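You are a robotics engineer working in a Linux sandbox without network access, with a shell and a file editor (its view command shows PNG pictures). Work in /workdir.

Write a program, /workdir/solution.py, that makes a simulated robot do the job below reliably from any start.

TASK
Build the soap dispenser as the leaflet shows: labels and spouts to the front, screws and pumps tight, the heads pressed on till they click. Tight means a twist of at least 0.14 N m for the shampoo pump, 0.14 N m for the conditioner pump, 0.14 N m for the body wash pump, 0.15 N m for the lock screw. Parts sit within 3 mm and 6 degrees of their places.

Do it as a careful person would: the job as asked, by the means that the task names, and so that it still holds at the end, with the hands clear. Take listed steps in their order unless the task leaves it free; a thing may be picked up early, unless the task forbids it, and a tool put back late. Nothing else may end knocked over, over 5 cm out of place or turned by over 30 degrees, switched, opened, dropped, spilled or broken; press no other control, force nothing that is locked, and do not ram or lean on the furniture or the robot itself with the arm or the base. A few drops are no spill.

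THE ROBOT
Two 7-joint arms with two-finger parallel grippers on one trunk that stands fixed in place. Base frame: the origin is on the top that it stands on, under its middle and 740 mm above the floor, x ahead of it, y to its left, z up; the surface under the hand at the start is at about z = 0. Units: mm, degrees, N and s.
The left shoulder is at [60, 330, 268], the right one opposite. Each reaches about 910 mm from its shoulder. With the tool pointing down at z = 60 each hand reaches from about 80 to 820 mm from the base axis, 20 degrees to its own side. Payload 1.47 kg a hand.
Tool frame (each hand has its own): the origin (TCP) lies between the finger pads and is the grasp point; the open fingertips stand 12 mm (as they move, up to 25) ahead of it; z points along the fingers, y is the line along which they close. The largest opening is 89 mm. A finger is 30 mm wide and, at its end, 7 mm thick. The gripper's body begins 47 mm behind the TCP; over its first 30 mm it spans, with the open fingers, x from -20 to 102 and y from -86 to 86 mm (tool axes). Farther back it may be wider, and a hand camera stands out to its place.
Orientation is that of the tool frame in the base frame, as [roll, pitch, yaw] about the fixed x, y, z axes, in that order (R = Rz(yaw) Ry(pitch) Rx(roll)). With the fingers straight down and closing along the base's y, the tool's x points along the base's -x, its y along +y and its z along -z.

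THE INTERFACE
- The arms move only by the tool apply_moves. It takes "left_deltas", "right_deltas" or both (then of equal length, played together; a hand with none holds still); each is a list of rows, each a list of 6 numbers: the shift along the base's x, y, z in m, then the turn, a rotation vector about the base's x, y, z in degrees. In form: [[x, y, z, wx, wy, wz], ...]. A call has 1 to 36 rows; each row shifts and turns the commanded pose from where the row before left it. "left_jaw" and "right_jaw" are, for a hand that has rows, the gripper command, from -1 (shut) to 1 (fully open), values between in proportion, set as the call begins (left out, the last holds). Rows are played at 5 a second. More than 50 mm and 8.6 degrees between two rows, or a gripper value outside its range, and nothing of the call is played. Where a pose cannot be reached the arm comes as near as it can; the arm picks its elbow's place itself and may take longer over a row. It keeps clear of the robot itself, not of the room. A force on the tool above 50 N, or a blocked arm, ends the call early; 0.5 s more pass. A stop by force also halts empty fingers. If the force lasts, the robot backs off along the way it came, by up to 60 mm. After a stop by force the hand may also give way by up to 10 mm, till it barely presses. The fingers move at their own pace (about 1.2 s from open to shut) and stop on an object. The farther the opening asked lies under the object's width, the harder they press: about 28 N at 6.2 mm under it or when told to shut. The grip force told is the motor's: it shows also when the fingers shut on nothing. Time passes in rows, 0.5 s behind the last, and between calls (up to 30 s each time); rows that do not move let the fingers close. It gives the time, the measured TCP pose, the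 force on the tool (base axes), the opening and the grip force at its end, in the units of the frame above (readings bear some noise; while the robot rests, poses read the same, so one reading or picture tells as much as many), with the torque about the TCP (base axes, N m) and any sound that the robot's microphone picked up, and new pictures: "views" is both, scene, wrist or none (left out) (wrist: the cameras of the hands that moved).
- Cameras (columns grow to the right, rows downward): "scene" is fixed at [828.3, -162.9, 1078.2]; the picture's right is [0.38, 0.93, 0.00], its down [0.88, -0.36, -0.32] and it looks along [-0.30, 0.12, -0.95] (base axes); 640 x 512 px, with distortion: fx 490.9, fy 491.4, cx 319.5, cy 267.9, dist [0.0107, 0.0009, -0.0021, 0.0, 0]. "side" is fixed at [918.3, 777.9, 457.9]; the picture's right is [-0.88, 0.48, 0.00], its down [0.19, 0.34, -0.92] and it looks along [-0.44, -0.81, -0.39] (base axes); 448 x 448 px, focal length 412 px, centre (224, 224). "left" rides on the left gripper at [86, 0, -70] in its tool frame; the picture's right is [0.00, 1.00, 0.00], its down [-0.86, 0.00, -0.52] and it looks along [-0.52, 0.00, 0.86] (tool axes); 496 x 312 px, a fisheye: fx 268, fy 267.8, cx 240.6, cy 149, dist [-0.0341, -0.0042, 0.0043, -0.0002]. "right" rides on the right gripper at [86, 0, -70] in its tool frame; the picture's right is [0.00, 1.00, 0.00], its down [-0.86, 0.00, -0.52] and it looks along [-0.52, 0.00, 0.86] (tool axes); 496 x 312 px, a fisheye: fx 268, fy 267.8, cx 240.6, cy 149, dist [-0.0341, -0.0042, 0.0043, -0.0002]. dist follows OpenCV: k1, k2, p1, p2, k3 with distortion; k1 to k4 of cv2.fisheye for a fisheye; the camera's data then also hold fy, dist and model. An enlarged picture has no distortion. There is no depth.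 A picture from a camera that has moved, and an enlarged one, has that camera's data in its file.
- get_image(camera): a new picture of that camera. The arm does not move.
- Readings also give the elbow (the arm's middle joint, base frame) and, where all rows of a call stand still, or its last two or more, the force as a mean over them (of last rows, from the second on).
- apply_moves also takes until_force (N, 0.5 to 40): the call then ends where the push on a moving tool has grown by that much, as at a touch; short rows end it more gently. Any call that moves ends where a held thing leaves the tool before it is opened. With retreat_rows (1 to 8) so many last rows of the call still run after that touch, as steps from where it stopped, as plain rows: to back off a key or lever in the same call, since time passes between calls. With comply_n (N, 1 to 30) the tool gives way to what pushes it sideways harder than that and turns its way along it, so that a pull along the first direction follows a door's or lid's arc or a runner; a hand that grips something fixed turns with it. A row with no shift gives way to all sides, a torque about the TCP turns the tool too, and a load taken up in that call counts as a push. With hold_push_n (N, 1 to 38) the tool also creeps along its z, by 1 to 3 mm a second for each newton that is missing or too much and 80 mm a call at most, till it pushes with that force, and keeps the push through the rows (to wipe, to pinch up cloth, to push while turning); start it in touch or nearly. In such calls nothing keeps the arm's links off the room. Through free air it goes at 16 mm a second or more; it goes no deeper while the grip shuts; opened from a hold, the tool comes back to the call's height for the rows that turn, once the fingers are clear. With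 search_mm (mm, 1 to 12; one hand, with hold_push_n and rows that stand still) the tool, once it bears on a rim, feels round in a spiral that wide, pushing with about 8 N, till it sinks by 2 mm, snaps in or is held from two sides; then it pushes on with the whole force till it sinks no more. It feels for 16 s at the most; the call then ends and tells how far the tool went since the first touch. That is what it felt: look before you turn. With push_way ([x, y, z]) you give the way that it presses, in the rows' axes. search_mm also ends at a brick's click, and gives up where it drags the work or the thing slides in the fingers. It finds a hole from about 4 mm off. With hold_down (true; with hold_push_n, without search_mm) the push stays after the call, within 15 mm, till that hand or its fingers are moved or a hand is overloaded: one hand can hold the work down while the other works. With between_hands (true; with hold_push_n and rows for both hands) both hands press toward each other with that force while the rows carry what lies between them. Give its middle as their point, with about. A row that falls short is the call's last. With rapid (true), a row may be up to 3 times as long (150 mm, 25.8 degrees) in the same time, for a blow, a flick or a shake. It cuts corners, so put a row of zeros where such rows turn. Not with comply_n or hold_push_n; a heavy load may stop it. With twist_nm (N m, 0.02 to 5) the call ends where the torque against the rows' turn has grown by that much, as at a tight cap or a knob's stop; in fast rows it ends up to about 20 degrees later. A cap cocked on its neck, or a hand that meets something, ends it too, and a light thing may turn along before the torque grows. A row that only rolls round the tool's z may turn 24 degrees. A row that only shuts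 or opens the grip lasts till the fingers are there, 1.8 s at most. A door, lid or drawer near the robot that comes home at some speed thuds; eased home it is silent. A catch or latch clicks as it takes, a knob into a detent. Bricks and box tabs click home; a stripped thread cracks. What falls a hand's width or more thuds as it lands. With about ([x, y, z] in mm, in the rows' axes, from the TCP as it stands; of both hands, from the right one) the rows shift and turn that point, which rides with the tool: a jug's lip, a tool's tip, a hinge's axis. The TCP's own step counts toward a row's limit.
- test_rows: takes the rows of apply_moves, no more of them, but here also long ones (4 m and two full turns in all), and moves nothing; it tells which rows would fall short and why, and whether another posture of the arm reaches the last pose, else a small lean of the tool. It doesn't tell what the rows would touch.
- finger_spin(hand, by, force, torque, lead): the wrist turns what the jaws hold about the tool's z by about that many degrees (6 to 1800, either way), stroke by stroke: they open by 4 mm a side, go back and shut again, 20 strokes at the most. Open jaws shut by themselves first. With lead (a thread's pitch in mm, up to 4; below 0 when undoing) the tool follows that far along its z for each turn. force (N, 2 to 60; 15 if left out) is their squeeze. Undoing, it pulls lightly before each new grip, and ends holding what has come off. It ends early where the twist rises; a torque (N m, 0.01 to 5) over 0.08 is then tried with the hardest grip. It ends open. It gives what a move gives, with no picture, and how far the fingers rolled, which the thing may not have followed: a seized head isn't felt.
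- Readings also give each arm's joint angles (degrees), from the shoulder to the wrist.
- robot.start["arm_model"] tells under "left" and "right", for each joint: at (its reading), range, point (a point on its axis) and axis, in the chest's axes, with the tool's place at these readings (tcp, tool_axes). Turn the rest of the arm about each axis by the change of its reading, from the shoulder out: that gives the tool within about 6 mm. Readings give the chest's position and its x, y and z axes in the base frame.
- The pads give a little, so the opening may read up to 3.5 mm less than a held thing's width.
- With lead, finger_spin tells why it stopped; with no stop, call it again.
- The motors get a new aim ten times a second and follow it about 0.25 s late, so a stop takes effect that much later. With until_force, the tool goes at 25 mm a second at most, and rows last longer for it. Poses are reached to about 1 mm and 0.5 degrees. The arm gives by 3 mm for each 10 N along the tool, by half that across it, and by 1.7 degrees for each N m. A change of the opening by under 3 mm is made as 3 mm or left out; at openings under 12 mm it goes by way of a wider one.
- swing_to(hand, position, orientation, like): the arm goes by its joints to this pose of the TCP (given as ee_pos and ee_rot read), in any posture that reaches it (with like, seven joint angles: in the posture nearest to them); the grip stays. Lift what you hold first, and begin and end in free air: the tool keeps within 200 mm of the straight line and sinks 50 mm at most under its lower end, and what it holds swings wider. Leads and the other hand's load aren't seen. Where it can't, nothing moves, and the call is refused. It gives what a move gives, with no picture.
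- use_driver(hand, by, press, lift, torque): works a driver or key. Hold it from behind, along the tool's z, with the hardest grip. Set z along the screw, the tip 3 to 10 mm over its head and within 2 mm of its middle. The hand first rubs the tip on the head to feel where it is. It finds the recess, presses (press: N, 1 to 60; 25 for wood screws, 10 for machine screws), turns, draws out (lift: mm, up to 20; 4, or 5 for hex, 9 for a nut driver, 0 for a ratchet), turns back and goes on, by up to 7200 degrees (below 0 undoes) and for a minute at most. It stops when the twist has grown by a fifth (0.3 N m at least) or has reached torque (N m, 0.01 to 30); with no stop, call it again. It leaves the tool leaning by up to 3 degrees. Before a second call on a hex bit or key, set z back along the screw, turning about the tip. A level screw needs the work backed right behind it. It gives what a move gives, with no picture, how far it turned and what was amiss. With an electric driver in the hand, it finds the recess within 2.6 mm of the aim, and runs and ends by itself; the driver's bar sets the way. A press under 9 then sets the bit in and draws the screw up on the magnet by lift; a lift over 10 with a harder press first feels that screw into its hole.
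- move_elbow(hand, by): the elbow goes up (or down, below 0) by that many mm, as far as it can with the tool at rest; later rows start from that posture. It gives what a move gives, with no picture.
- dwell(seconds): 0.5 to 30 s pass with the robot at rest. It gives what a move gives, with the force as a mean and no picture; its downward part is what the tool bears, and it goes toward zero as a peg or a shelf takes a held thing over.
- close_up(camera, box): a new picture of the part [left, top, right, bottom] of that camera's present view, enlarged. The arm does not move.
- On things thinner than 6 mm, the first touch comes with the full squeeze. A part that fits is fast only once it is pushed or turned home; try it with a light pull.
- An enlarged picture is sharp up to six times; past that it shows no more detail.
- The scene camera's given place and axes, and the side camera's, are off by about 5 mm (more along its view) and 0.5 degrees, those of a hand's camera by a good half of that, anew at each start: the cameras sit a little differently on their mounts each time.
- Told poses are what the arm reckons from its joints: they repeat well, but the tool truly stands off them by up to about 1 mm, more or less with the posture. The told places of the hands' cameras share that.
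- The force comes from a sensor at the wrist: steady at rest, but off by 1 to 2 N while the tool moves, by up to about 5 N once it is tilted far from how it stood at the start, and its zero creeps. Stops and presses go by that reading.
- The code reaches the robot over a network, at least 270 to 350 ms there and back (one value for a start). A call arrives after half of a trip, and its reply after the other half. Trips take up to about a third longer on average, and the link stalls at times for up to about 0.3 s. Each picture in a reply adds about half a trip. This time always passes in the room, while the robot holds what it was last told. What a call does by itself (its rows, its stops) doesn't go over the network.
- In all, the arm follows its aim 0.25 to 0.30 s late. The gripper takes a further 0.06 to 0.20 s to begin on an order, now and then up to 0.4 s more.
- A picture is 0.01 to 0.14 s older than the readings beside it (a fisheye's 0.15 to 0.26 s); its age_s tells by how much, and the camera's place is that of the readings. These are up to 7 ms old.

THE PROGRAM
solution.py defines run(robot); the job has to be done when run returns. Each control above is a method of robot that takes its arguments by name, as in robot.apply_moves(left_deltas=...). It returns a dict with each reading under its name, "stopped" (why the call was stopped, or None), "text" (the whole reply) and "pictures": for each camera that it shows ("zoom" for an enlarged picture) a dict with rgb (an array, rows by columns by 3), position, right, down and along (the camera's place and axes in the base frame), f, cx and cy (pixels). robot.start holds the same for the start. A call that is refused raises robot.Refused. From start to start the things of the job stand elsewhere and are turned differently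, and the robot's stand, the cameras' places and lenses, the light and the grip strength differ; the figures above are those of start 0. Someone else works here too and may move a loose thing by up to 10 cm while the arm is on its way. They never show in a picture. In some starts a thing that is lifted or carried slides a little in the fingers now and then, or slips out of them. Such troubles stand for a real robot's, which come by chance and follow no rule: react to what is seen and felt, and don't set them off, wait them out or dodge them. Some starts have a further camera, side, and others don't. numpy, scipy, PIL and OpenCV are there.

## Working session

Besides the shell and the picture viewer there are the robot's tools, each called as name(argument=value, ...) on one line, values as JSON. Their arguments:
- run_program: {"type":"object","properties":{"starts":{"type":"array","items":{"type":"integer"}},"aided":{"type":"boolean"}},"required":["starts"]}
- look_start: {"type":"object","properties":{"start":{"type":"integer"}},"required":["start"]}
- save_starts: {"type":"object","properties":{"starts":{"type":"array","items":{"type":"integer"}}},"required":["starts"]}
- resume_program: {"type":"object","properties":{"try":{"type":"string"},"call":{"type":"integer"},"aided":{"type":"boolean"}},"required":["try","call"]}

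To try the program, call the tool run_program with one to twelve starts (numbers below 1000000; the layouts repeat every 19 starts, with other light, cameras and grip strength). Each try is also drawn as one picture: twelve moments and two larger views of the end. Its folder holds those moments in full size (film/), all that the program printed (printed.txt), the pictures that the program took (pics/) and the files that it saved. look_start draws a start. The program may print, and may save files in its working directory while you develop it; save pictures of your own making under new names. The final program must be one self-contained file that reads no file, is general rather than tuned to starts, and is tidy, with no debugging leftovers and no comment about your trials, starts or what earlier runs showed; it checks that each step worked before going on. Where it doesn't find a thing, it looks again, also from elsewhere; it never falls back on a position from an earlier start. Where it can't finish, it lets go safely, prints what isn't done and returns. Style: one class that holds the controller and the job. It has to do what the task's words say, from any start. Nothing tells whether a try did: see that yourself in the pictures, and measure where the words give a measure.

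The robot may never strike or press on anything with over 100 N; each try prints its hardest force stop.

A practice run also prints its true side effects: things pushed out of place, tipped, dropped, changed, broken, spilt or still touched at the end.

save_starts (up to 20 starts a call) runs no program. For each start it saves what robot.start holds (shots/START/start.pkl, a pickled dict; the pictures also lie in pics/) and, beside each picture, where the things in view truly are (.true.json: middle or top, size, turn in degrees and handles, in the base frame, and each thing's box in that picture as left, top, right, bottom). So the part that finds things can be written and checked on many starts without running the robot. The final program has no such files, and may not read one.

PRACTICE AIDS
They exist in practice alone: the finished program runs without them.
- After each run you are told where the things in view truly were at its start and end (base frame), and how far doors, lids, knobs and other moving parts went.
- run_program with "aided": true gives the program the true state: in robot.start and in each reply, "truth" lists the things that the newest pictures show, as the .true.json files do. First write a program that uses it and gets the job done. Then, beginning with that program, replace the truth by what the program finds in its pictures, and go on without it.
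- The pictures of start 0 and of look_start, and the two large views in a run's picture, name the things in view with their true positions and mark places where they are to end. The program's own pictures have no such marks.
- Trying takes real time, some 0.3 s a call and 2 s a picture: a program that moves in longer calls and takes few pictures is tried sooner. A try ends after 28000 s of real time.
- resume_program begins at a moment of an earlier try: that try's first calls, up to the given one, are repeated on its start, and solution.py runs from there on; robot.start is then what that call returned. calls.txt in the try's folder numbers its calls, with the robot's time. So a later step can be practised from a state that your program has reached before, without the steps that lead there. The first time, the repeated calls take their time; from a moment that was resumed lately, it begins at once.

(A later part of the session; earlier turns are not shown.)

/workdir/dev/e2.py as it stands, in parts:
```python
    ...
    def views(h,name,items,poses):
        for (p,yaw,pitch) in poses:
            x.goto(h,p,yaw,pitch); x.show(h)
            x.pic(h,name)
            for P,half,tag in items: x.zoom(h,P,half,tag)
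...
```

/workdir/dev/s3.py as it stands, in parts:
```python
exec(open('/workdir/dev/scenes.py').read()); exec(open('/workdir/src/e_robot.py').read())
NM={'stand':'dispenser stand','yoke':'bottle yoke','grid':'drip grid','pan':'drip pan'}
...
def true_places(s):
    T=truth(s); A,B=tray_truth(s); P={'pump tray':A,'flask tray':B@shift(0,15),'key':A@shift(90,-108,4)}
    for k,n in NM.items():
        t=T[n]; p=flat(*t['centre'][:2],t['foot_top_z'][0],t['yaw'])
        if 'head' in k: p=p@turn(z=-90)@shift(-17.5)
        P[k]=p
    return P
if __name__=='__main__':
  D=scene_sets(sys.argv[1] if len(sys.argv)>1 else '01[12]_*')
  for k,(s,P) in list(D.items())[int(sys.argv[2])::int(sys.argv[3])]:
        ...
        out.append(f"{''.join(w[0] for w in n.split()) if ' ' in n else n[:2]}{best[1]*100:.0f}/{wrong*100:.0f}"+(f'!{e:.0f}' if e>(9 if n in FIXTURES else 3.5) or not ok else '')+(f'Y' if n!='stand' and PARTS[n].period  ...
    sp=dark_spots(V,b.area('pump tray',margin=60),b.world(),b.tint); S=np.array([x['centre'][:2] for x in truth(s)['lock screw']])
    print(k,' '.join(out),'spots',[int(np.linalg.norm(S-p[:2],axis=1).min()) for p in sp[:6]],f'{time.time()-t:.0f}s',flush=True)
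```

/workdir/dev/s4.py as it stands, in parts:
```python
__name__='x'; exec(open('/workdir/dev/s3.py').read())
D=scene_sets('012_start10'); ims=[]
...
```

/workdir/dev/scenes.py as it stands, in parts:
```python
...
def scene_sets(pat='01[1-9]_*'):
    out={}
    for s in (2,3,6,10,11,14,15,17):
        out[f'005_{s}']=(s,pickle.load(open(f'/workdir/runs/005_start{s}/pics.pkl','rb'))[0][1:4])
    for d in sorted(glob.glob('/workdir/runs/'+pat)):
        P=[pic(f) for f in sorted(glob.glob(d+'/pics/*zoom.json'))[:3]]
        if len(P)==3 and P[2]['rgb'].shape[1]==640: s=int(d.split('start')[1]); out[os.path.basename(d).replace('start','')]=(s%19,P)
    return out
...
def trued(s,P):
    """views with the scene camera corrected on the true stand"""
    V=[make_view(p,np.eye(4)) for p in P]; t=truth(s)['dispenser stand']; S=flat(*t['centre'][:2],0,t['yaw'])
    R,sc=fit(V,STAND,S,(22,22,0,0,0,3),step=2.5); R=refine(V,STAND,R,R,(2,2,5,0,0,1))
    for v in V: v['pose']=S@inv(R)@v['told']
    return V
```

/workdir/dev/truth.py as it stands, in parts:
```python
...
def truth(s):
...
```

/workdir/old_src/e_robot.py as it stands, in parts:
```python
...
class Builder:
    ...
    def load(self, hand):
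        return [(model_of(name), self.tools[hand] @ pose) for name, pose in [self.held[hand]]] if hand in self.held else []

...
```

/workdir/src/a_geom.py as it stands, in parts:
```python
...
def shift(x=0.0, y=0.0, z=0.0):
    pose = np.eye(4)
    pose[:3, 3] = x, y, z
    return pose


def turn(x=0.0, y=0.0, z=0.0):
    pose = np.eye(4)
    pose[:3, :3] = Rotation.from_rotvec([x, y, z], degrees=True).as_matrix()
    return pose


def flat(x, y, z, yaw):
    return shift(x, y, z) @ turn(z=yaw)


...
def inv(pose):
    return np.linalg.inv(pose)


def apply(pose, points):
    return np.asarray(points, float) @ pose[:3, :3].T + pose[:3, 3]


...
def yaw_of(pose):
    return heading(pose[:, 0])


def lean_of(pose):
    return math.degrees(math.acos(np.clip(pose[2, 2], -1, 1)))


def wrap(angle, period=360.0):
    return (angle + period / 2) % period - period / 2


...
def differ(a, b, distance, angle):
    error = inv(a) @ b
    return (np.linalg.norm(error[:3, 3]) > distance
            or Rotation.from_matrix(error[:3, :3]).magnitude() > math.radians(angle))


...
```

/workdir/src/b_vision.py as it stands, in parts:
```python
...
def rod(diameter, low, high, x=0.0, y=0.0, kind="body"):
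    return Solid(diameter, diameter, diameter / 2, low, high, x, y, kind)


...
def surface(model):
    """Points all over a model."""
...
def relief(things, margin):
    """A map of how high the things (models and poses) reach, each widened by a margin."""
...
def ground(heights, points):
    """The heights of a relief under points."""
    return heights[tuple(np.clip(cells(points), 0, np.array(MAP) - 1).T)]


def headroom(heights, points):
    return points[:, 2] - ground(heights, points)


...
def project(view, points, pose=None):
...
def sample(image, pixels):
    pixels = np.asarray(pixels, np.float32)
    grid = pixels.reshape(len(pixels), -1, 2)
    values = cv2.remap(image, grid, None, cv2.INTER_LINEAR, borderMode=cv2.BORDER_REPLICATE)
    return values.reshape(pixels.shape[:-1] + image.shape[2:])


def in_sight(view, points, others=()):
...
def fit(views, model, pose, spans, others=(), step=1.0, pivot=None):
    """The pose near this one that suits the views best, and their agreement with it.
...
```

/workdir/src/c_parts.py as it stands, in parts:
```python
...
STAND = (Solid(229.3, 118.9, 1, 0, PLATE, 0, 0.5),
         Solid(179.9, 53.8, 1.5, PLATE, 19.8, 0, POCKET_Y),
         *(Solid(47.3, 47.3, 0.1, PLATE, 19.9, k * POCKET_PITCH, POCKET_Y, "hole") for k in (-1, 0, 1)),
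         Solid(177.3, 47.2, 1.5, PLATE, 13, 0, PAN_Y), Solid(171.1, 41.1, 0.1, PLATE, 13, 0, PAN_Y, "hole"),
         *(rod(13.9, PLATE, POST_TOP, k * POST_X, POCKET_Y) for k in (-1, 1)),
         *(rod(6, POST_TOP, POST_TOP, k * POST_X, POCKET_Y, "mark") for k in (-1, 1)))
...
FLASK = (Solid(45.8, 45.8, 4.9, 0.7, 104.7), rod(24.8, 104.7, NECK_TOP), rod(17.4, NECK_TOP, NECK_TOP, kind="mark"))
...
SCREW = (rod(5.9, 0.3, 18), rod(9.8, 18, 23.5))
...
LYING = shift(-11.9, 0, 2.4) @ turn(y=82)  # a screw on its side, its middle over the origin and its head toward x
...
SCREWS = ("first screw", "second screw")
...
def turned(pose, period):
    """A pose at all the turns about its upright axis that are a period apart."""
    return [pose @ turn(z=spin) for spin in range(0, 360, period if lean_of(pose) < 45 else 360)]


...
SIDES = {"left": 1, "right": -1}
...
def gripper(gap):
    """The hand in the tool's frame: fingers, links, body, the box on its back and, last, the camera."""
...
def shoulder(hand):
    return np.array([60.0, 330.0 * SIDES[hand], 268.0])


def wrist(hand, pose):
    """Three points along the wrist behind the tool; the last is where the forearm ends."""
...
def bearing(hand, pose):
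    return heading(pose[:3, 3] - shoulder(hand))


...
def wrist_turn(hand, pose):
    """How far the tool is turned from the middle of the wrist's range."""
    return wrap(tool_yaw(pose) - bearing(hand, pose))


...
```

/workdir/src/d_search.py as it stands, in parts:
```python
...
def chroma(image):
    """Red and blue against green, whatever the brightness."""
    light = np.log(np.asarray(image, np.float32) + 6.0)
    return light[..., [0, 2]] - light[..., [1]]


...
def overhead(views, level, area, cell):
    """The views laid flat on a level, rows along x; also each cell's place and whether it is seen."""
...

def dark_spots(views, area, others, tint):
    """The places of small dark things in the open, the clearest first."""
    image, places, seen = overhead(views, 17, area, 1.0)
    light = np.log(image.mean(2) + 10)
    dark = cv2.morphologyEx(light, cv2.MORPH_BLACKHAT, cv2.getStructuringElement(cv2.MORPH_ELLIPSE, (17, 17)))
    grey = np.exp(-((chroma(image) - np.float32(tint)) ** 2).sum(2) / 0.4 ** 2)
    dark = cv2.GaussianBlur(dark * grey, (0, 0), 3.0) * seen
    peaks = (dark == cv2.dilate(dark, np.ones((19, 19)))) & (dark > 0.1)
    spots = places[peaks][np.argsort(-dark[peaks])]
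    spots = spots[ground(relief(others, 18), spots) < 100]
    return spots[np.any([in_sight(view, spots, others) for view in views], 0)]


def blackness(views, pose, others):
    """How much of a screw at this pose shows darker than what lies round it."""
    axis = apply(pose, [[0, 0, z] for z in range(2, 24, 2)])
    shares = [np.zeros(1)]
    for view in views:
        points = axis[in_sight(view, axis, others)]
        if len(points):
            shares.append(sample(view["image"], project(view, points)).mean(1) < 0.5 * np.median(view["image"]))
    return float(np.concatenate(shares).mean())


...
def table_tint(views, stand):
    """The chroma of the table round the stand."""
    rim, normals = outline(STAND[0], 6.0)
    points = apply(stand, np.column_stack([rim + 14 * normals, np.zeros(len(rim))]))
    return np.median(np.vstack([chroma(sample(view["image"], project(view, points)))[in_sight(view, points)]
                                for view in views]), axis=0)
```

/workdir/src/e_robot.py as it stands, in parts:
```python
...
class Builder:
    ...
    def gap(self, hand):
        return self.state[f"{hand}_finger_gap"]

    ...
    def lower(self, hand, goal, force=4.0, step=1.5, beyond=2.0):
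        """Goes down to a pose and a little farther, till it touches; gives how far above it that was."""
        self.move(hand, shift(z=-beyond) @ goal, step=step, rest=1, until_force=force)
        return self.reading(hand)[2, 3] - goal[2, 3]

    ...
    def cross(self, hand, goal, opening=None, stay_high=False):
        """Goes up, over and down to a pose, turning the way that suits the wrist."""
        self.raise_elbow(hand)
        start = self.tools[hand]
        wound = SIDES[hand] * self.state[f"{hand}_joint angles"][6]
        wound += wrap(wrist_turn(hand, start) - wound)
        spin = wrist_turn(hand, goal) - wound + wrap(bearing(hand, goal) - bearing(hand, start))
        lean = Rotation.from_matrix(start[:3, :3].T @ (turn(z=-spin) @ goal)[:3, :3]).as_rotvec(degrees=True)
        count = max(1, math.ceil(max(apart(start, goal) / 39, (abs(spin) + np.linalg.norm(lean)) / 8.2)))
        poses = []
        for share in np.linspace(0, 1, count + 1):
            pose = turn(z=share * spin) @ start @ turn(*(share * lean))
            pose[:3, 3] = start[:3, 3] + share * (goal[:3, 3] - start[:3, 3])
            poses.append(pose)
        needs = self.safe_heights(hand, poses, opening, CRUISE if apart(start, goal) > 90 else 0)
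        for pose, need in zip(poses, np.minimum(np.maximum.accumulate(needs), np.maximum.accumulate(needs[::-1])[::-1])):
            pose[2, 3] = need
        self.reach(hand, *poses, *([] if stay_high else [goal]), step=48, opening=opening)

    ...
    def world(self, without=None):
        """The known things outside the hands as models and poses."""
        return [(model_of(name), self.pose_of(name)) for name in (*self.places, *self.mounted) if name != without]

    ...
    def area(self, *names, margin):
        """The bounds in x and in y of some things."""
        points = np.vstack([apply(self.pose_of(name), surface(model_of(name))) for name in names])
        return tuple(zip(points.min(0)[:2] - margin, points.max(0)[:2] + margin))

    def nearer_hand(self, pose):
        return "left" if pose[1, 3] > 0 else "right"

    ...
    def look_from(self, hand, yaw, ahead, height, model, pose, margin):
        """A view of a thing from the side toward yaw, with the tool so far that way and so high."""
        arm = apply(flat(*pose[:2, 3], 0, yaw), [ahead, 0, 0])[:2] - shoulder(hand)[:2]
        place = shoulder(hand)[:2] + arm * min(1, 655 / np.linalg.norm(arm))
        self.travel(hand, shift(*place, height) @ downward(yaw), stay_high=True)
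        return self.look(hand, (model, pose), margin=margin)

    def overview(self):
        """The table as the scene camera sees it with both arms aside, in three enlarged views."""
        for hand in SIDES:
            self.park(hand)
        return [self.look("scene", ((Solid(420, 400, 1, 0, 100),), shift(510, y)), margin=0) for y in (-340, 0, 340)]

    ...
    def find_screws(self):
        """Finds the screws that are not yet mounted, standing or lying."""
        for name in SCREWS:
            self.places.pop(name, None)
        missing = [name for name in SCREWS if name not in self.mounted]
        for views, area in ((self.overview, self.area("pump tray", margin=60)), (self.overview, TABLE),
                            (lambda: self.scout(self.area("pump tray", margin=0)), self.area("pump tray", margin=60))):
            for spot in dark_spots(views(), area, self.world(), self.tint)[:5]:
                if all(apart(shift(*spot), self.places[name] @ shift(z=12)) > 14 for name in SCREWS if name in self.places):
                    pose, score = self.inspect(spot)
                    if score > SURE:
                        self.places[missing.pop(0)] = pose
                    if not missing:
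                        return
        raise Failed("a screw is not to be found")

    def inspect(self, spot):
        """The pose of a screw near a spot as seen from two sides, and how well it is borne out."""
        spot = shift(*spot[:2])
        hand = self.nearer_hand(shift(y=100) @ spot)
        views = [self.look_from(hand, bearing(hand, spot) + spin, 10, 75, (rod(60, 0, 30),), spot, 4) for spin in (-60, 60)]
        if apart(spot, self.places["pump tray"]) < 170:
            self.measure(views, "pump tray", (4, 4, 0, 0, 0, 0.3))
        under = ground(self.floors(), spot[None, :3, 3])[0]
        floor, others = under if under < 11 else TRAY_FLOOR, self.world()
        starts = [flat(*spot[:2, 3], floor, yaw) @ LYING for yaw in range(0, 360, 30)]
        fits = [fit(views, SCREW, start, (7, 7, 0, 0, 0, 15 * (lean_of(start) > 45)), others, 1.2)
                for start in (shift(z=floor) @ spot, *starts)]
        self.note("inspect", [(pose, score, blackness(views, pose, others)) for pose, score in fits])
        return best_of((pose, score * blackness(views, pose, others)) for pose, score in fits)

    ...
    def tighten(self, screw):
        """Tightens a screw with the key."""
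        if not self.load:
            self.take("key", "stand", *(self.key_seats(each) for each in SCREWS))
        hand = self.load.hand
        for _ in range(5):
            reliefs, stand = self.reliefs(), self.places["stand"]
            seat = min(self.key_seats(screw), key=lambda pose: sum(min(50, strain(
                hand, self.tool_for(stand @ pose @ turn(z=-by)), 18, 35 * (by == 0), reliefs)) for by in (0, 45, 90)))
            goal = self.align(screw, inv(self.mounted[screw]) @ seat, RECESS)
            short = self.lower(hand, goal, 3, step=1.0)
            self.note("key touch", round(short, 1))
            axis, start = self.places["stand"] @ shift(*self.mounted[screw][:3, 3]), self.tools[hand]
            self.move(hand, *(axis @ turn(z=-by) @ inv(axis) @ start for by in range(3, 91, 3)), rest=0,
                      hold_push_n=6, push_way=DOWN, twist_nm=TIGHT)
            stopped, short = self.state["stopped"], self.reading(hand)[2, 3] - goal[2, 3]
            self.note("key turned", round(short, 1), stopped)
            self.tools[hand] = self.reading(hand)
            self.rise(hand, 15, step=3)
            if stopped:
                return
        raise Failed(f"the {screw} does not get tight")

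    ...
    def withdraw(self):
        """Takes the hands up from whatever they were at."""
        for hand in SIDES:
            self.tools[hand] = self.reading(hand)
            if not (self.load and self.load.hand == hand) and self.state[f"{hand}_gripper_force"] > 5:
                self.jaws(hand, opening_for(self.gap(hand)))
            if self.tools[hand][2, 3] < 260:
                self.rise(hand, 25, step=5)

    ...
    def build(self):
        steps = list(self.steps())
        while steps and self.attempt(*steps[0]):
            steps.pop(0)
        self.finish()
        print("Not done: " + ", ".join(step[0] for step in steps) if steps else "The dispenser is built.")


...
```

View /workdir/start0/pics/000_scene.png

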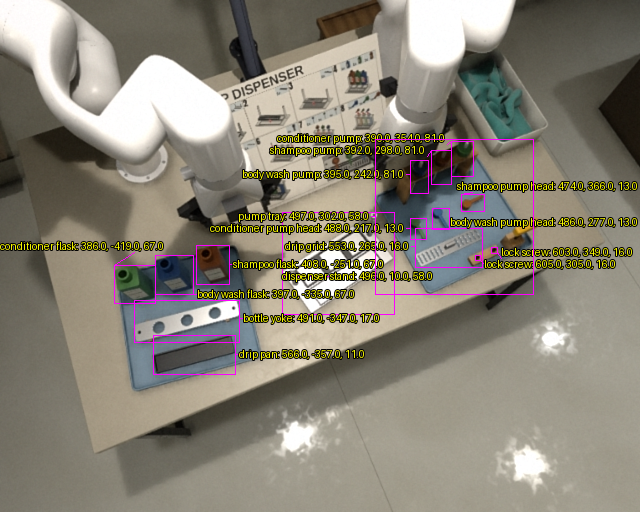

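```bash
cd /workdir && cat > dev/s5.py <<'E'
exec(open('/workdir/dev/s3.py').read().split("if __name__")[0])
D=scene_sets('01[12]_*'); out=[]
for k,(s,P) in D.items():
    V=trued(s,P); TP=true_places(s); A=TP['pump tray']
    xs=np.arange(-175,-60,.5); ys=np.arange(-60,120,.5)
    pts=np.stack(np.meshgrid(xs,ys,[15],indexing='ij'),-1)[:,:,0][...,[1,0,2]]
    w=apply(A,pts); im=np.zeros(w.shape,np.float32); m=np.zeros(w.shape[:2])
    for v in V:
        px=project(v,w); ins=np.minimum(px,np.array(v['image'].shape[1::-1])-1-px).min(-1); b=ins>m
        im[b]=sample(v['rgb'].astype(np.float32),px)[b]; m[b]=ins[b]
    im=np.clip(im,0,255).astype(np.uint8)[::-1,:,::-1].copy()
    for x in truth(s)['lock screw']:
        p=apply(inv(A),x['centre']); cv2.circle(im,(int((p[0]+60)*2),int((-60-p[1])*2)),26,(0,0,255),1)
    cv2.putText(im,k,(3,14),0,.5,(0,255,255),1); out.append(im)
out=out[:20]
cv2.imwrite('/tmp/scr.png',np.vstack([np.hstack(out[i:i+4]) for i in range(0,20,4)]))
E
OMP_NUM_THREADS=1 python3 dev/s5.py && ls -la /tmp/scr.png
```

```text
-rw-r--r-- 1 agent agent 1794732 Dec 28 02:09 /tmp/scr.png
```

View /tmp/scr.png

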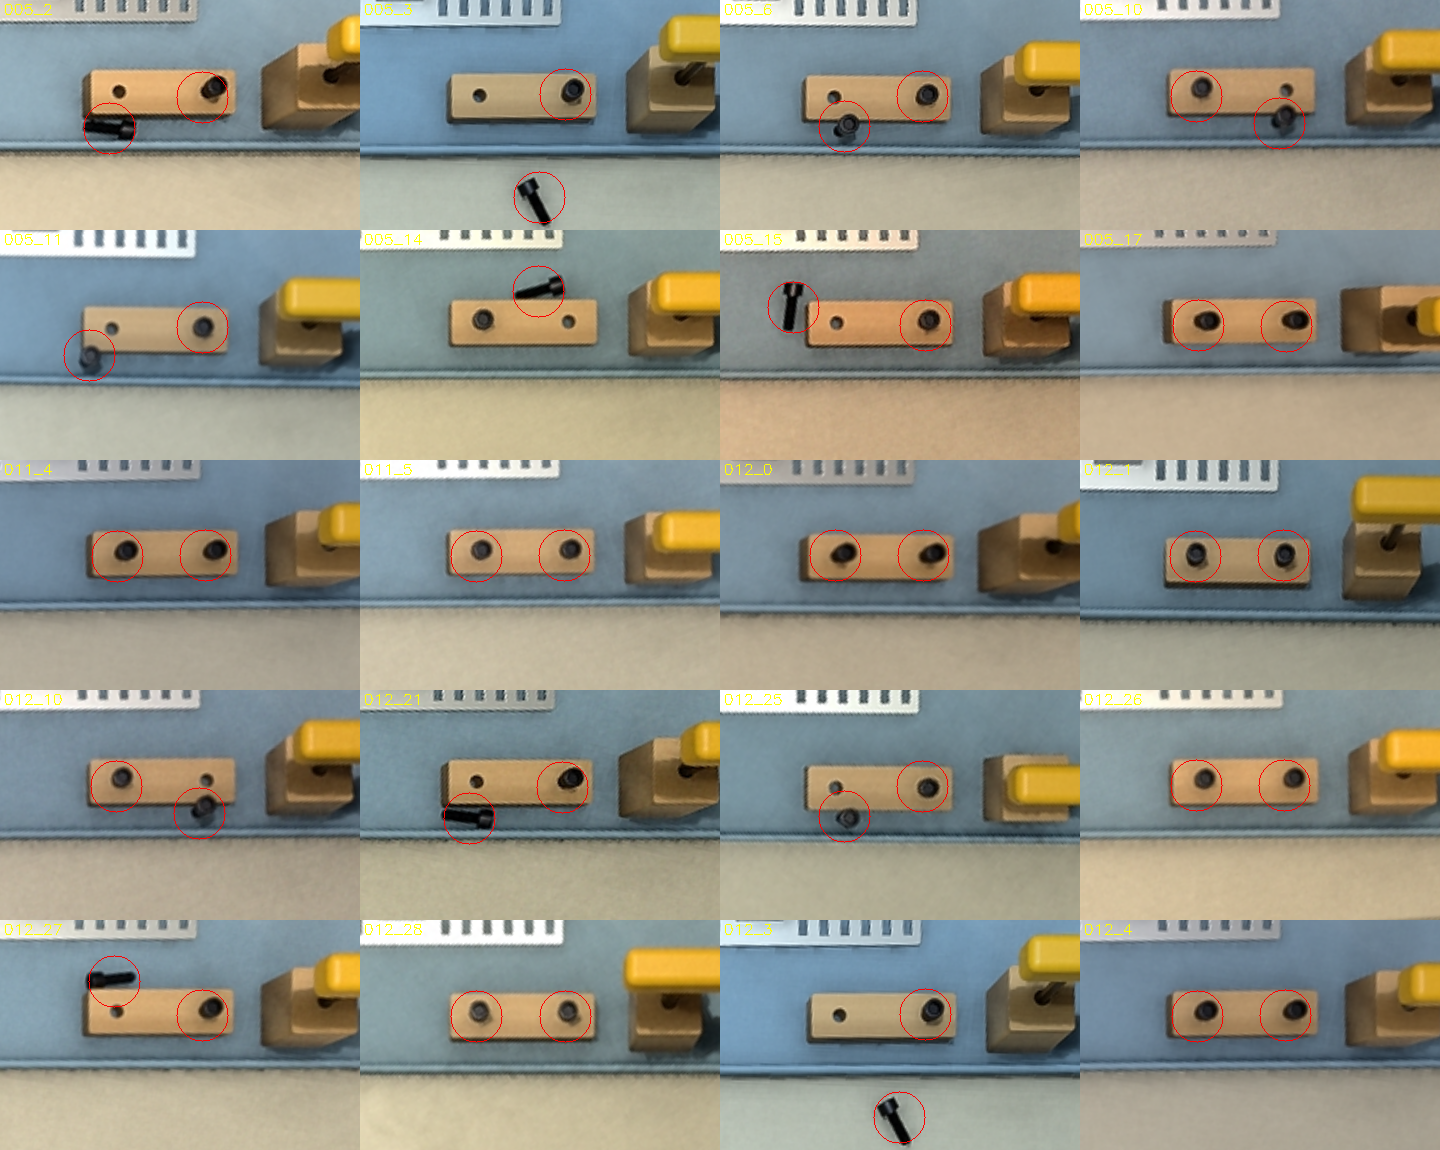

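```bash
cd /workdir && python3 - <<'E'
import re
s=open('src/d_search.py').read()
old=s[s.index('def dark_spots'):s.index('def blackness')]
new='''def dark_spots(views, area, near, others, tint):
    """The places of small dark things in the open; clear ones and those close to near come first."""
    image, places, seen = overhead(views, 17, area, 1.0)
    light = np.log(image.mean(2) + 10)
    dark = cv2.morphologyEx(light, cv2.MORPH_BLACKHAT, cv2.getStructuringElement(cv2.MORPH_ELLIPSE, (21, 21)))
    grey = np.exp(-((chroma(image) - np.float32(tint)) ** 2).sum(2) / 0.5 ** 2)
    dark = cv2.GaussianBlur(dark * grey, (0, 0), 3.0) * seen
    peaks = (dark == cv2.dilate(dark, np.ones((13, 13)))) & (dark > 0.1)
    ranks = dark[peaks] / (1 + (np.linalg.norm(places[peaks] - near, axis=1) / 70) ** 2)
    spots = places[peaks][np.argsort(-ranks)]
    spots = spots[ground(relief(others, 18), spots) < 100]
    return spots[np.any([in_sight(view, spots, others) for view in views], 0)]


'''
open('src/d_search.py','w').write(s.replace(old,new))
E
cat > dev/s6.py <<'E'
exec(open('/workdir/dev/s3.py').read().split("if __name__")[0])
D=scene_sets('01[12]_*'); out=[]
for k,(s,P) in D.items():
    V=trued(s,P); TP=true_places(s); A=TP['pump tray']
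    b=Builder.__new__(Builder); b.places=TP; b.mounted={}; b.load=None; tint=table_tint(V,TP['stand'])
    sp=dark_spots(V,b.area('pump tray',margin=60),apply(A,[20,-108,17]),b.world(),tint); S=np.array([x['centre'][:2] for x in truth(s)['lock screw']])
    print(k,len(S),[(int(np.linalg.norm(S-p[:2],axis=1).min()),*apply(inv(A),p)[:2].round().astype(int).tolist()) for p in sp[:5]])
E
OMP_NUM_THREADS=1 python3 dev/s6.py
```

```text
005_2 2 [(5, -11, -123), (11, 42, -120), (17, -2, -107), (29, 33, -137), (29, 50, -137)]
005_3 2 [(5, 28, -163), (38, 7, -122), (14, 45, -122), (54, -11, -122), (44, -1, -109)]
005_6 2 [(1, 43, -108), (1, 4, -123), (15, -4, -109), (14, 44, -122), (83, -49, -57)]
005_10 2 [(3, 43, -119), (4, 1, -105), (11, 2, -119), (52, -20, -59), (59, 32, -59)]
005_11 2 [(0, 42, -109), (2, -14, -125), (17, -4, -109), (29, 16, -124), (49, 20, -63)]
005_14 1 [(1, 30, -91), (30, 2, -105), (30, 20, -120), (41, 3, -59), (32, 44, -120)]
005_15 2 [(1, -25, -99), (22, -2, -106), (93, 78, -194), (99, 94, -193), (34, 10, -120)]
005_17 2 [(4, 3, -106), (17, -18, -108), (26, 23, -126), (18, 1, -126), (18, 46, -127)]
011_4 2 [(4, 2, -105), (16, -16, -116), (21, 25, -121), (58, -20, -53), (52, 12, -57)]
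011_5 2 [(4, 1, -105), (52, 1, -56), (16, 8, -121), (23, 22, -121), (54, 22, -57)]
012_0 2 [(4, 2, -108), (95, 28, -202), (19, -20, -117), (92, -14, -200), (98, 81, -198)]
012_1 2 [(1, 43, -108), (0, -2, -108), (19, 8, -124), (23, 25, -125), (15, -6, -124)]
012_10 2 [(3, 42, -119), (5, 1, -104), (17, 11, -120), (11, -3, -120), (49, 1, -59)]
012_21 2 [(5, -11, -123), (17, -3, -107), (11, 44, -120), (26, 37, -135), (58, 9, -60)]
012_25 2 [(2, 44, -109), (2, 4, -124), (14, -3, -110), (62, 1, -60), (51, 22, -60)]
012_26 2 [(4, 2, -105), (87, 88, -182), (13, 3, -120), (25, 20, -120), (52, -18, -58)]
012_27 2 [(7, -10, -91), (27, 16, -120), (15, -2, -106), (29, -18, -116), (33, 0, -58)]
012_28 2 [(2, 0, -107), (13, 40, -121), (13, 1, -122), (95, 19, -201), (92, -14, -200)]
012_3 2 [(5, 28, -163), (28, 18, -121), (41, 4, -122), (44, -1, -109), (20, 25, -138)]
012_4 2 [(4, 2, -105), (16, -16, -116), (21, 25, -121), (58, -20, -53), (52, 12, -57)]
012_5 2 [(4, 1, -105), (52, 1, -56), (16, 9, -121), (23, 22, -121), (54, 22, -57)]
```

```bash
cd /workdir && sed -i 's/relief(others, 18), spots/relief(others, 10), spots/' src/d_search.py && OMP_NUM_THREADS=1 python3 dev/s6.py | cut -c1-90
```

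```text
005_2 2 [(5, -11, -123), (7, 47, -104), (11, 42, -120), (17, -2, -107), (29, 33, -137)]
005_3 2 [(5, 28, -163), (4, 47, -106), (38, 7, -122), (14, 45, -122), (54, -11, -122)]
005_6 2 [(1, 43, -108), (1, 4, -123), (15, -4, -109), (14, 44, -122), (54, 93, -128)]
005_10 2 [(3, 43, -119), (4, 1, -105), (11, 2, -119), (52, -20, -59), (59, 32, -59)]
005_11 2 [(0, 42, -109), (2, -14, -125), (17, -4, -109), (46, 83, -129), (29, 16, -124)]
005_14 1 [(1, 30, -91), (30, 2, -105), (21, 44, -106), (30, 20, -120), (41, 3, -59)]
005_15 2 [(2, 44, -105), (1, -25, -99), (22, -2, -106), (93, 78, -194), (99, 94, -193)]
005_17 2 [(4, 3, -106), (4, 47, -105), (17, -18, -108), (26, 23, -126), (18, 1, -126)]
011_4 2 [(4, 2, -105), (5, 48, -106), (16, -16, -116), (21, 25, -121), (58, -20, -53)]
011_5 2 [(4, 45, -105), (4, 1, -105), (52, 1, -56), (16, 8, -121), (23, 22, -121)]
012_0 2 [(4, 2, -108), (4, 46, -108), (95, 28, -202), (19, -20, -117), (92, -14, -200)]
012_1 2 [(1, 43, -108), (0, -2, -108), (19, 8, -124), (23, 25, -125), (15, -6, -124)]
012_10 2 [(3, 42, -119), (5, 1, -104), (17, 11, -120), (11, -3, -120), (49, 1, -59)]
012_21 2 [(5, -11, -123), (5, 46, -105), (17, -3, -107), (11, 44, -120), (26, 37, -135)]
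012_25 2 [(2, 44, -109), (2, 4, -124), (14, -3, -110), (62, 1, -60), (51, 22, -60)]
012_26 2 [(4, 2, -105), (5, 47, -104), (87, 88, -182), (13, 3, -120), (25, 20, -120)]
012_27 2 [(7, -10, -91), (5, 45, -105), (27, 16, -120), (15, -2, -106), (29, -18, -116)]
012_28 2 [(2, 44, -106), (2, 0, -107), (13, 40, -121), (13, 1, -122), (95, 19, -201)]
012_3 2 [(3, 46, -106), (5, 28, -163), (28, 18, -121), (41, 4, -122), (15, 46, -122)]
012_4 2 [(4, 2, -105), (5, 48, -106), (16, -16, -116), (21, 25, -121), (58, -20, -53)]
012_5 2 [(4, 45, -105), (4, 1, -105), (52, 1, -56), (16, 9, -121), (23, 22, -121)]
```

```bash
cd /workdir && python3 - <<'E'
s=open('src/e_robot.py').read()
s=s.replace("dark_spots(views(), area, self.world(), self.tint)[:5]","dark_spots(views(), area, block, self.world(), self.tint)[:5]")
s=s.replace("""        missing = [name for name in SCREWS if name not in self.mounted]
""","""        missing = [name for name in SCREWS if name not in self.mounted]
        block = apply(self.places["pump tray"], [20, -108, 17])
""")
s=s.replace("fit(views, SCREW, start, (7, 7, 0, 0, 0, 15","fit(views, SCREW, start, (8.5, 8.5, 0, 0, 0, 15")
open('src/e_robot.py','w').write(s)
s=open('src/d_search.py').read()
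s=s.replace('< 0.5 * np.median(view["image"]))','< 0.65 * np.median(view["image"]))')
open('src/d_search.py','w').write(s)
E
cat > dev/mock.py <<'E'
exec(open('/workdir/dev/s3.py').read().split("if __name__")[0])
LY={2:(-5,-124,0),18:(1,-126,180),8:(-3,-91,180),14:(29,-91,15),15:(-23,-99,85),3:(30,-159,120)}
def true_screws(s,A):
    out=[]
    for x in truth(s)['lock screw']:
        if x['tilt']>45:
            a=LY[s]; out.append(A@flat(a[0],a[1],4 if a[1]>-140 else 0,a[2])@LYING)
        else: out.append(shift(*x['centre'][:2],4))
    if len(out)<2: out.append(A@shift(-2,-108,4))
    return out
class Refused(Exception): pass
class Mock:
    Refused=Refused
    def __init__(self,s):
        self.start=pickle.load(open(f'/workdir/shots/{s}/start.pkl','rb')); self.st=dict(self.start); self.t=0; self.calls=0; self.pics=0; self.low=(99,)
        self.T={}
        for h in SIDES:
            p=shift(*self.st[h+'_ee_pos']); p[:3,:3]=Rotation.from_euler('xyz',self.st[h+'_ee_rot'],degrees=True).as_matrix(); self.T[h]=p
        self.j7={h:self.st[h+'_joint angles'][6] for h in SIDES}; self.maxj=0; self.far=0
    def reply(self,stopped=None):
        r=dict(self.st); self.calls+=1
        for h,p in self.T.items():
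            r[h+'_ee_pos']=p[:3,3].tolist(); r[h+'_ee_rot']=Rotation.from_matrix(p[:3,:3]).as_euler('xyz',degrees=True).tolist()
            r[h+'_joint angles']=[0]*6+[self.j7[h]]; r[h+'_elbow']=shoulder(h)+[0,0,200]
        r['stopped']=stopped; r['t']=self.t; return r
    def apply_moves(self,**a):
        for h in SIDES:
            if h+'_deltas' in a:
                rows=np.array(a[h+'_deltas']); assert len(rows)<=36; self.t+=len(rows)*.2+.9
                assert np.linalg.norm(rows[:,:3],axis=1).max()<=.05 and np.linalg.norm(rows[:,3:],axis=1).max()<=8.6,rows
                if h+'_jaw' in a:
                    g=44.5*(a[h+'_jaw']+1); self.st[h+'_finger_gap']=g if g>1 else self.b.lasthold.width; self.st[h+'_gripper_force']=0 if g>1 else 28
                b=self.b; skip=b.touching
                R=relief(b.world(skip),0); gp=surface(gripper(round(self.st[h+'_finger_gap'])))
                for r in rows:
                    p=self.T[h]; q=shift(*(p[:3,3]+1000*r[:3]))@turn(*r[3:])@shift(*-p[:3,3])@p
                    self.j7[h]+=SIDES[h]*wrap(wrist_turn(h,q)-wrist_turn(h,p)); self.T[h]=q; self.maxj=max(self.maxj,abs(self.j7[h]))
                    if 'until_force' in a: self.t+=max(0,np.linalg.norm(r[:3])*1000/25-.2)
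                    self.low=min(self.low,(round(headroom(R,apply(q,gp)).min(),1),b.what,self.calls))
                    d=np.linalg.norm(wrist(h,q)[2]-shoulder(h))
                    if d>642: print('   stretch',round(d),b.what,q[:3,3].round())
                    self.far=max(self.far,d)
        return self.reply('twist' if 'twist_nm' in a else None)
    def finger_spin(self,hand,by,lead,**a):
        self.T[hand]=shift(z=-(6.5 if lead==1 else 8.5))@self.T[hand]; self.t+=100; return self.reply('hard')
    def move_elbow(self,**a): return self.reply()
class MB(Builder):
    touching=None; what=''
    def look(self,*a,**k): self.robot.pics+=1; self.robot.t+=.6
    def survey(self):
        self.overview(); self.places.update(self.TP)
        for hand in SIDES:
            stand=self.places['stand']
            for spin,height in((-115,175),(-40,215),(40,165),(115,190)): self.look_from(hand,bearing(hand,stand)+spin,40,height,STAND,stand,10)
    def find_screws(self):
        self.overview()
        for n,p in zip(SCREWS,self.TS):
            spot=shift(*p[:2,3]); hand=self.nearer_hand(shift(y=100)@spot)
            for spin in(-60,60): self.look_from(hand,bearing(hand,spot)+spin,10,75,(rod(60,0,30),),spot,4)
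            self.places[n]=p
    def face_front(self,name):
        hand=self.nearer_hand(self.places[name]); P=sorted(turned(self.places[name],90),key=lambda p:p[0,1])
        for p in P[:3]:
            self.look_from(hand,yaw_of(p)-90,45,185,FLASK,p,10)
            if not differ(p,self.places[name],1,1): break
    def measure(self,*a): return True
    def check_load(self,*a,**k): pass
    def take(self,name,*a): self.touching=name; Builder.take(self,name,*a)
    def spin(self,name,*a): self.touching=name; Builder.spin(self,name,*a)
    def recover(self,n): self.withdraw()
    def attempt(self,what,*a): self.what=what; return Builder.attempt(self,what,*a)
    def note(self,w,*a):
        if w=='plan':
            name,(hand,hold),take,cost,start,goal,aside=a; self.lasthold=hold
            tool=start@hold.pose
            self.plans.append(f"{''.join(x[0] for x in name.split()) if ' ' in name else name[:2]}:{hand[0]}{180-lean_of(tool):.0f}/{take:.1f}+{cost:.1f}"+('*' if aside else ''))
if __name__=='__main__':
  for s in map(int,sys.argv[1:]):
    t=time.time(); r=Mock(s); b=MB(r); r.b=b; b.plans=[]; b.TP=true_places(s); b.TS=true_screws(s,b.TP['pump tray'])
    b.build(); print(s,f't{r.t:.0f} calls{r.calls} pics{r.pics} j7 {r.maxj:.0f} far{r.far:.0f} low',r.low,f'{time.time()-t:.0f}s\n  ',' '.join(b.plans),flush=True)
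E
OMP_NUM_THREADS=1 python3 dev/mock.py 0 2>&1 | tail -30
```

```text
The dispenser is built.
0 t1207 calls272 pics94 j7 140 far595 low (np.float64(-0.5), 'the yoke', 92) 8s
   pa:r0/0.3+0.1 gr:l0/0.2+0.0 of:r0/0.1+0.1 gf:r0/0.5+0.1 bf:r0/0.3+0.1 yo:r0/0.3+0.1 fs:l12/0.6+0.2 ss:l0/0.0+0.0 ke:l0/0.3+0.2 op:l0/0.0+0.0 gp:l0/0.0+0.0 bp:l0/0.0+0.0 oh:l0/0.8+0.9 gh:l10/0.2+0.2 bh:l0/0.0+0.3
```

```bash
cd /workdir && export OMP_NUM_THREADS=1; (python3 dev/mock.py 1 2 3 4 5 6 7 8 9 > /tmp/m1.txt 2>&1 &  python3 dev/mock.py 10 11 12 13 14 15 16 17 18 > /tmp/m2.txt 2>&1; wait); cat /tmp/m1.txt /tmp/m2.txt | grep -v "is built" | cut -c1-330
```

```text
1 t1201 calls271 pics94 j7 154 far609 low (np.float64(-0.5), 'the yoke', 93) 9s
   pa:r0/0.3+0.2 gr:l0/0.3+0.0 of:l0/0.0+0.0 gf:r0/0.6+0.2 bf:r0/0.3+0.1 yo:r0/0.3+0.2 fs:l12/0.6+0.2 ss:l0/0.0+0.0 ke:l0/0.3+0.4 op:l0/0.1+0.0 gp:l0/0.0+0.0 bp:l0/0.0+0.0 oh:l0/0.0+0.3 gh:l10/0.2+0.2 bh:l10/0.2+0.2
the second screw: there is no way to grip the second screw
the second screw: there is no way to grip the second screw
the second screw: there is no way to grip the second screw
the second screw: there is no way to grip the second screw
Not done: the second screw, turning in the first screw, turning in the second screw, tightening the first screw, tightening the second screw, putting the key back, the orange pump, tightening the orange pump, the green pump, tightening the green pump, the blue pump, tightening the blue pump, the orange head, the green head, the 
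2 t337 calls116 pics49 j7 138 far568 low (np.float64(-0.5), 'the yoke', 91) 26s
   pa:r0/0.4+0.0 gr:l0/0.3+0.1 of:r0/0.2+0.0 gf:r0/0.7+0.0 bf:r0/0.4+0.0 yo:r0/0.4+0.0 fs:l12/0.6+0.2 ss:l106/inf+1.1 ss:l106/inf+1.1 ss:l106/inf+1.1 ss:l106/inf+1.1
the second screw: there is no way to grip the second screw
the second screw: there is no way to grip the second screw
the second screw: there is no way to grip the second screw
the second screw: there is no way to grip the second screw
Not done: the second screw, turning in the first screw, turning in the second screw, tightening the first screw, tightening the second screw, putting the key back, the orange pump, tightening the orange pump, the green pump, tightening the green pump, the blue pump, tightening the blue pump, the orange head, the green head, the 
3 t332 calls116 pics49 j7 157 far583 low (np.float64(-0.5), 'the yoke', 91) 26s
   pa:r0/0.3+0.0 gr:l0/0.3+0.0 of:r0/0.1+0.0 gf:r0/0.6+0.0 bf:r0/0.3+0.0 yo:r0/0.3+0.0 fs:l12/0.6+0.2 ss:l106/inf+1.0 ss:l106/inf+1.0 ss:l106/inf+1.0 ss:l106/inf+1.0
4 t1190 calls269 pics94 j7 155 far564 low (np.float64(-0.5), 'the yoke', 91) 8s
   pa:r0/0.3+0.0 gr:l0/0.4+0.1 of:r0/0.1+0.0 gf:r0/0.5+0.0 bf:r0/0.3+0.0 yo:r0/0.3+0.0 fs:l12/0.5+0.2 ss:l0/0.0+0.0 ke:l0/0.2+0.0 op:l0/0.0+0.0 gp:l0/0.0+0.0 bp:l0/0.0+0.0 oh:l0/0.0+0.2 gh:l0/0.0+0.2 bh:l0/0.0+0.2
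5 t1242 calls273 pics94 j7 153 far597 low (np.float64(-0.5), 'the yoke', 91) 8s
   pa:r0/0.3+0.1 gr:l0/0.3+0.0 of:r0/0.9+0.1 gf:r0/0.3+0.1 bf:r0/0.6+0.1 yo:r0/0.3+0.1 fs:l12/0.6+0.2 ss:l0/0.0+0.0 ke:l12/0.5+0.5 op:l0/0.1+0.0 gp:l0/0.0+0.0 bp:l0/0.0+0.1 oh:l0/0.0+2.4 gh:l10/0.2+1.8 bh:l10/0.2+1.7
6 t1209 calls271 pics94 j7 143 far606 low (np.float64(-0.5), 'the yoke', 91) 8s
   pa:r0/0.3+0.2 gr:l0/0.3+0.0 of:r0/0.2+0.2 gf:r0/0.5+0.2 bf:r0/0.3+0.1 yo:r0/0.3+0.2 fs:l12/0.6+0.2 ss:l0/0.0+0.0 ke:l12/0.5+0.5 op:l12/0.3+0.2 gp:l0/0.0+0.0 bp:l0/0.0+0.0 oh:l0/0.0+0.3 gh:l10/0.2+0.2 bh:l0/0.0+1.4
7 t1253 calls277 pics94 j7 152 far628 low (np.float64(-0.5), 'the yoke', 93) 9s
   pa:r0/0.3+0.0 gr:l0/0.3+0.1 of:l0/0.1+0.1 gf:r0/0.2+0.0 bf:r0/0.3+0.0 yo:r0/0.3+0.0 fs:l12/0.6+0.2 ss:l0/0.0+0.1 ke:l12/0.5+0.5 op:l12/0.3+0.2 gp:l0/0.0+0.1 bp:l0/0.0+0.0 oh:l10/0.2+2.6 gh:r0/0.5+0.5 bh:l0/0.8+0.5
8 t1265 calls295 pics98 j7 142 far594 low (np.float64(-3.4), 'the second screw', 124) 21s
   pa:r0/0.3+0.2 gr:l0/0.3+0.0 of:l0/0.0+0.0 gf:r0/0.3+0.2 bf:l12/0.2+0.2 yo:r0/0.3+0.2 fs:l12/0.5+0.2 ss:l0/0.6+46.5* ss:l45/3.3+22.2* ss:l0/0.0+0.0 ke:l0/0.2+0.2 op:l0/0.1+0.0 gp:l0/0.0+0.0 bp:l0/0.0+0.0 oh:l0/0.0+0.6 gh:l0/0.0+0.6 bh:l0/0.0+0.6
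the green head: there is no way to grip the green head
the green head: there is no way to grip the green head
the green head: there is no way to grip the green head
the green head: there is no way to grip the green head
Not done: the green head, the blue head
9 t1179 calls251 pics86 j7 158 far631 low (np.float64(-0.5), 'the yoke', 94) 37s
   pa:r0/0.3+0.2 gr:l0/0.3+0.0 of:l0/0.0+0.0 gf:r0/0.3+0.1 bf:r0/0.5+0.1 yo:r0/0.3+0.1 fs:l12/0.5+0.2 ss:l12/0.2+0.2 ke:l12/0.5+0.9 op:l12/0.3+0.2 gp:l0/0.0+0.0 bp:l0/0.0+0.0 oh:l0/0.0+0.9 gh:l10/inf+0.6 gh:l10/inf+0.6 gh:l10/inf+0.6 gh:l10/inf+0.6
   stretch 646 tightening the first screw [ 594. -174.  240.]
   stretch 651 tightening the first screw [ 594. -174.  240.]
   stretch 657 tightening the first screw [ 594. -174.  240.]
   stretch 658 tightening the first screw [ 594. -174.  243.]
   stretch 659 tightening the first screw [ 594. -174.  246.]
   stretch 659 tightening the first screw [ 594. -174.  249.]
   stretch 660 tightening the first screw [ 594. -174.  252.]
   stretch 661 tightening the first screw [ 594. -174.  255.]
   stretch 668 tightening the second screw [ 594. -174.  275.]
   stretch 648 tightening the second screw [ 592. -161.  285.]
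10 t1249 calls273 pics94 j7 141 far668 low (np.float64(-0.5), 'the yoke', 91) 9s
   pa:r0/0.2+0.1 gr:l0/0.2+0.0 of:r0/0.3+0.1 gf:r0/0.1+0.2 bf:r0/0.2+0.2 yo:r0/0.2+0.2 fs:l12/0.8+1.2 ss:l0/0.0+0.0 ke:l24/1.3+2.1 op:l0/0.0+0.4 gp:l12/0.2+0.3 bp:r0/0.0+0.0 oh:l0/0.0+2.3 gh:l10/0.2+1.9 bh:l10/0.2+2.8
11 t1213 calls272 pics94 j7 141 far619 low (np.float64(-0.5), 'the yoke', 92) 8s
   pa:r0/0.3+0.1 gr:l0/0.3+0.0 of:r0/0.1+0.1 gf:r0/0.4+0.2 bf:r12/0.5+0.4 yo:r0/0.3+0.4 fs:l12/0.5+0.2 ss:l0/0.0+0.0 ke:l12/0.5+0.5 op:l0/0.1+0.0 gp:l0/0.0+0.0 bp:l0/0.0+0.0 oh:l0/0.0+0.5 gh:l10/0.2+0.4 bh:l10/0.2+0.4
12 t1242 calls276 pics94 j7 139 far622 low (np.float64(-0.5), 'the yoke', 92) 8s
   pa:r0/0.4+0.1 gr:l0/0.3+0.0 of:r0/0.2+0.2 gf:r0/0.6+0.1 bf:r0/0.4+0.1 yo:r0/0.4+0.1 fs:l12/0.2+0.2 ss:l12/0.2+0.2 ke:l12/0.5+0.6 op:l0/0.1+0.0 gp:l0/0.0+0.0 bp:l12/0.2+0.2 oh:l0/0.0+0.6 gh:l10/0.2+0.6 bh:l0/0.0+0.7
13 t1206 calls270 pics94 j7 142 far621 low (np.float64(-0.5), 'the yoke', 92) 7s
   pa:r0/0.3+0.2 gr:l0/0.4+0.0 of:r0/0.2+0.2 gf:r0/0.5+0.2 bf:r0/0.3+0.2 yo:r0/0.3+0.2 fs:l12/0.5+0.2 ss:l0/0.0+0.0 ke:l12/0.4+0.6 op:l0/0.1+0.0 gp:l0/0.0+0.0 bp:l12/0.2+0.2 oh:l0/0.0+0.8 gh:l0/0.1+0.6 bh:l0/0.0+0.8
the first screw: there is no way to grip the first screw
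the first screw: there is no way to grip the first screw
the first screw: there is no way to grip the first screw
the first screw: there is no way to grip the first screw
Not done: the first screw, the second screw, turning in the first screw, turning in the second screw, tightening the first screw, tightening the second screw, putting the key back, the orange pump, tightening the orange pump, the green pump, tightening the green pump, the blue pump, tightening the blue pump, the orange head, the
14 t309 calls105 pics45 j7 139 far508 low (np.float64(-0.5), 'the yoke', 92) 26s
   pa:r0/0.3+0.0 gr:l0/0.2+0.2 of:r0/0.2+0.0 gf:r0/0.8+0.0 bf:r0/0.4+0.0 yo:r0/0.3+0.0 fs:l106/inf+0.9 fs:l106/inf+0.9 fs:l106/inf+0.9 fs:l106/inf+0.9
   stretch 643 putting the key back [ 599. -173.  275.]
15 t1303 calls301 pics98 j7 141 far643 low (np.float64(-3.4), 'the second screw', 120) 20s
   pa:r0/0.2+0.1 gr:l0/0.1+0.0 of:r0/0.4+0.0 gf:r0/0.1+0.1 bf:r0/0.2+0.1 yo:r0/0.2+0.1 fs:l12/0.5+0.2 ss:l0/0.3+46.4* ss:r45/3.2+22.2* ss:r0/0.0+0.0 ke:l24/1.2+2.2 op:r12/0.2+0.2 gp:l12/0.2+0.2 bp:l0/0.0+0.0 oh:l10/0.2+3.3 gh:r0/0.1+0.2 bh:l0/0.0+0.2
16 t1250 calls285 pics96 j7 140 far602 low (np.float64(-0.5), 'the orange head', 238) 16s
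   pa:r0/0.3+0.0 gr:l0/0.4+0.2 of:l0/0.0+0.5 gf:r0/0.3+0.0 bf:r0/0.5+0.0 yo:r0/0.3+0.0 fs:l12/0.5+0.2 ss:l0/0.0+0.0 ke:l0/0.2+0.1 op:l0/0.1+0.0 gp:l0/0.0+0.0 bp:l0/0.0+0.0 oh:l0/0.1+21.0* oh:l0/0.4+0.0 gh:l10/0.2+3.8 bh:l10/1.3+0.7
17 t1268 calls286 pics96 j7 152 far611 low (np.float64(-0.5), 'the green head', 251) 17s
   pa:r0/0.2+0.0 gr:l0/0.3+0.3 of:l0/0.0+0.4 gf:r0/0.4+0.0 bf:r0/0.7+0.0 yo:r0/0.2+0.0 fs:l12/0.5+0.2 ss:l0/0.0+0.0 ke:l0/0.2+0.0 op:l0/0.0+0.0 gp:l0/0.0+0.0 bp:l0/0.0+0.0 oh:l0/1.3+0.5 gh:l0/0.0+20.5* gh:r0/0.1+0.2 bh:l10/0.2+3.7
18 t1278 calls296 pics98 j7 143 far638 low (np.float64(-0.8), 'the second screw', 131) 19s
   pa:r0/0.2+0.0 gr:r10/1.0+0.3 of:r0/0.4+0.0 gf:r0/1.0+0.0 bf:r0/0.6+0.0 yo:r0/0.2+0.0 fs:l12/0.8+0.2 ss:l20/1.0+50.1* ss:r45/3.2+22.2* ss:r0/0.0+0.1 ke:l12/0.5+1.0 op:r12/0.2+0.2 gp:l12/0.2+0.3 bp:r0/0.0+0.1 oh:l0/0.0+0.5 gh:r0/0.0+0.5 bh:r0/0.3+0.5
```

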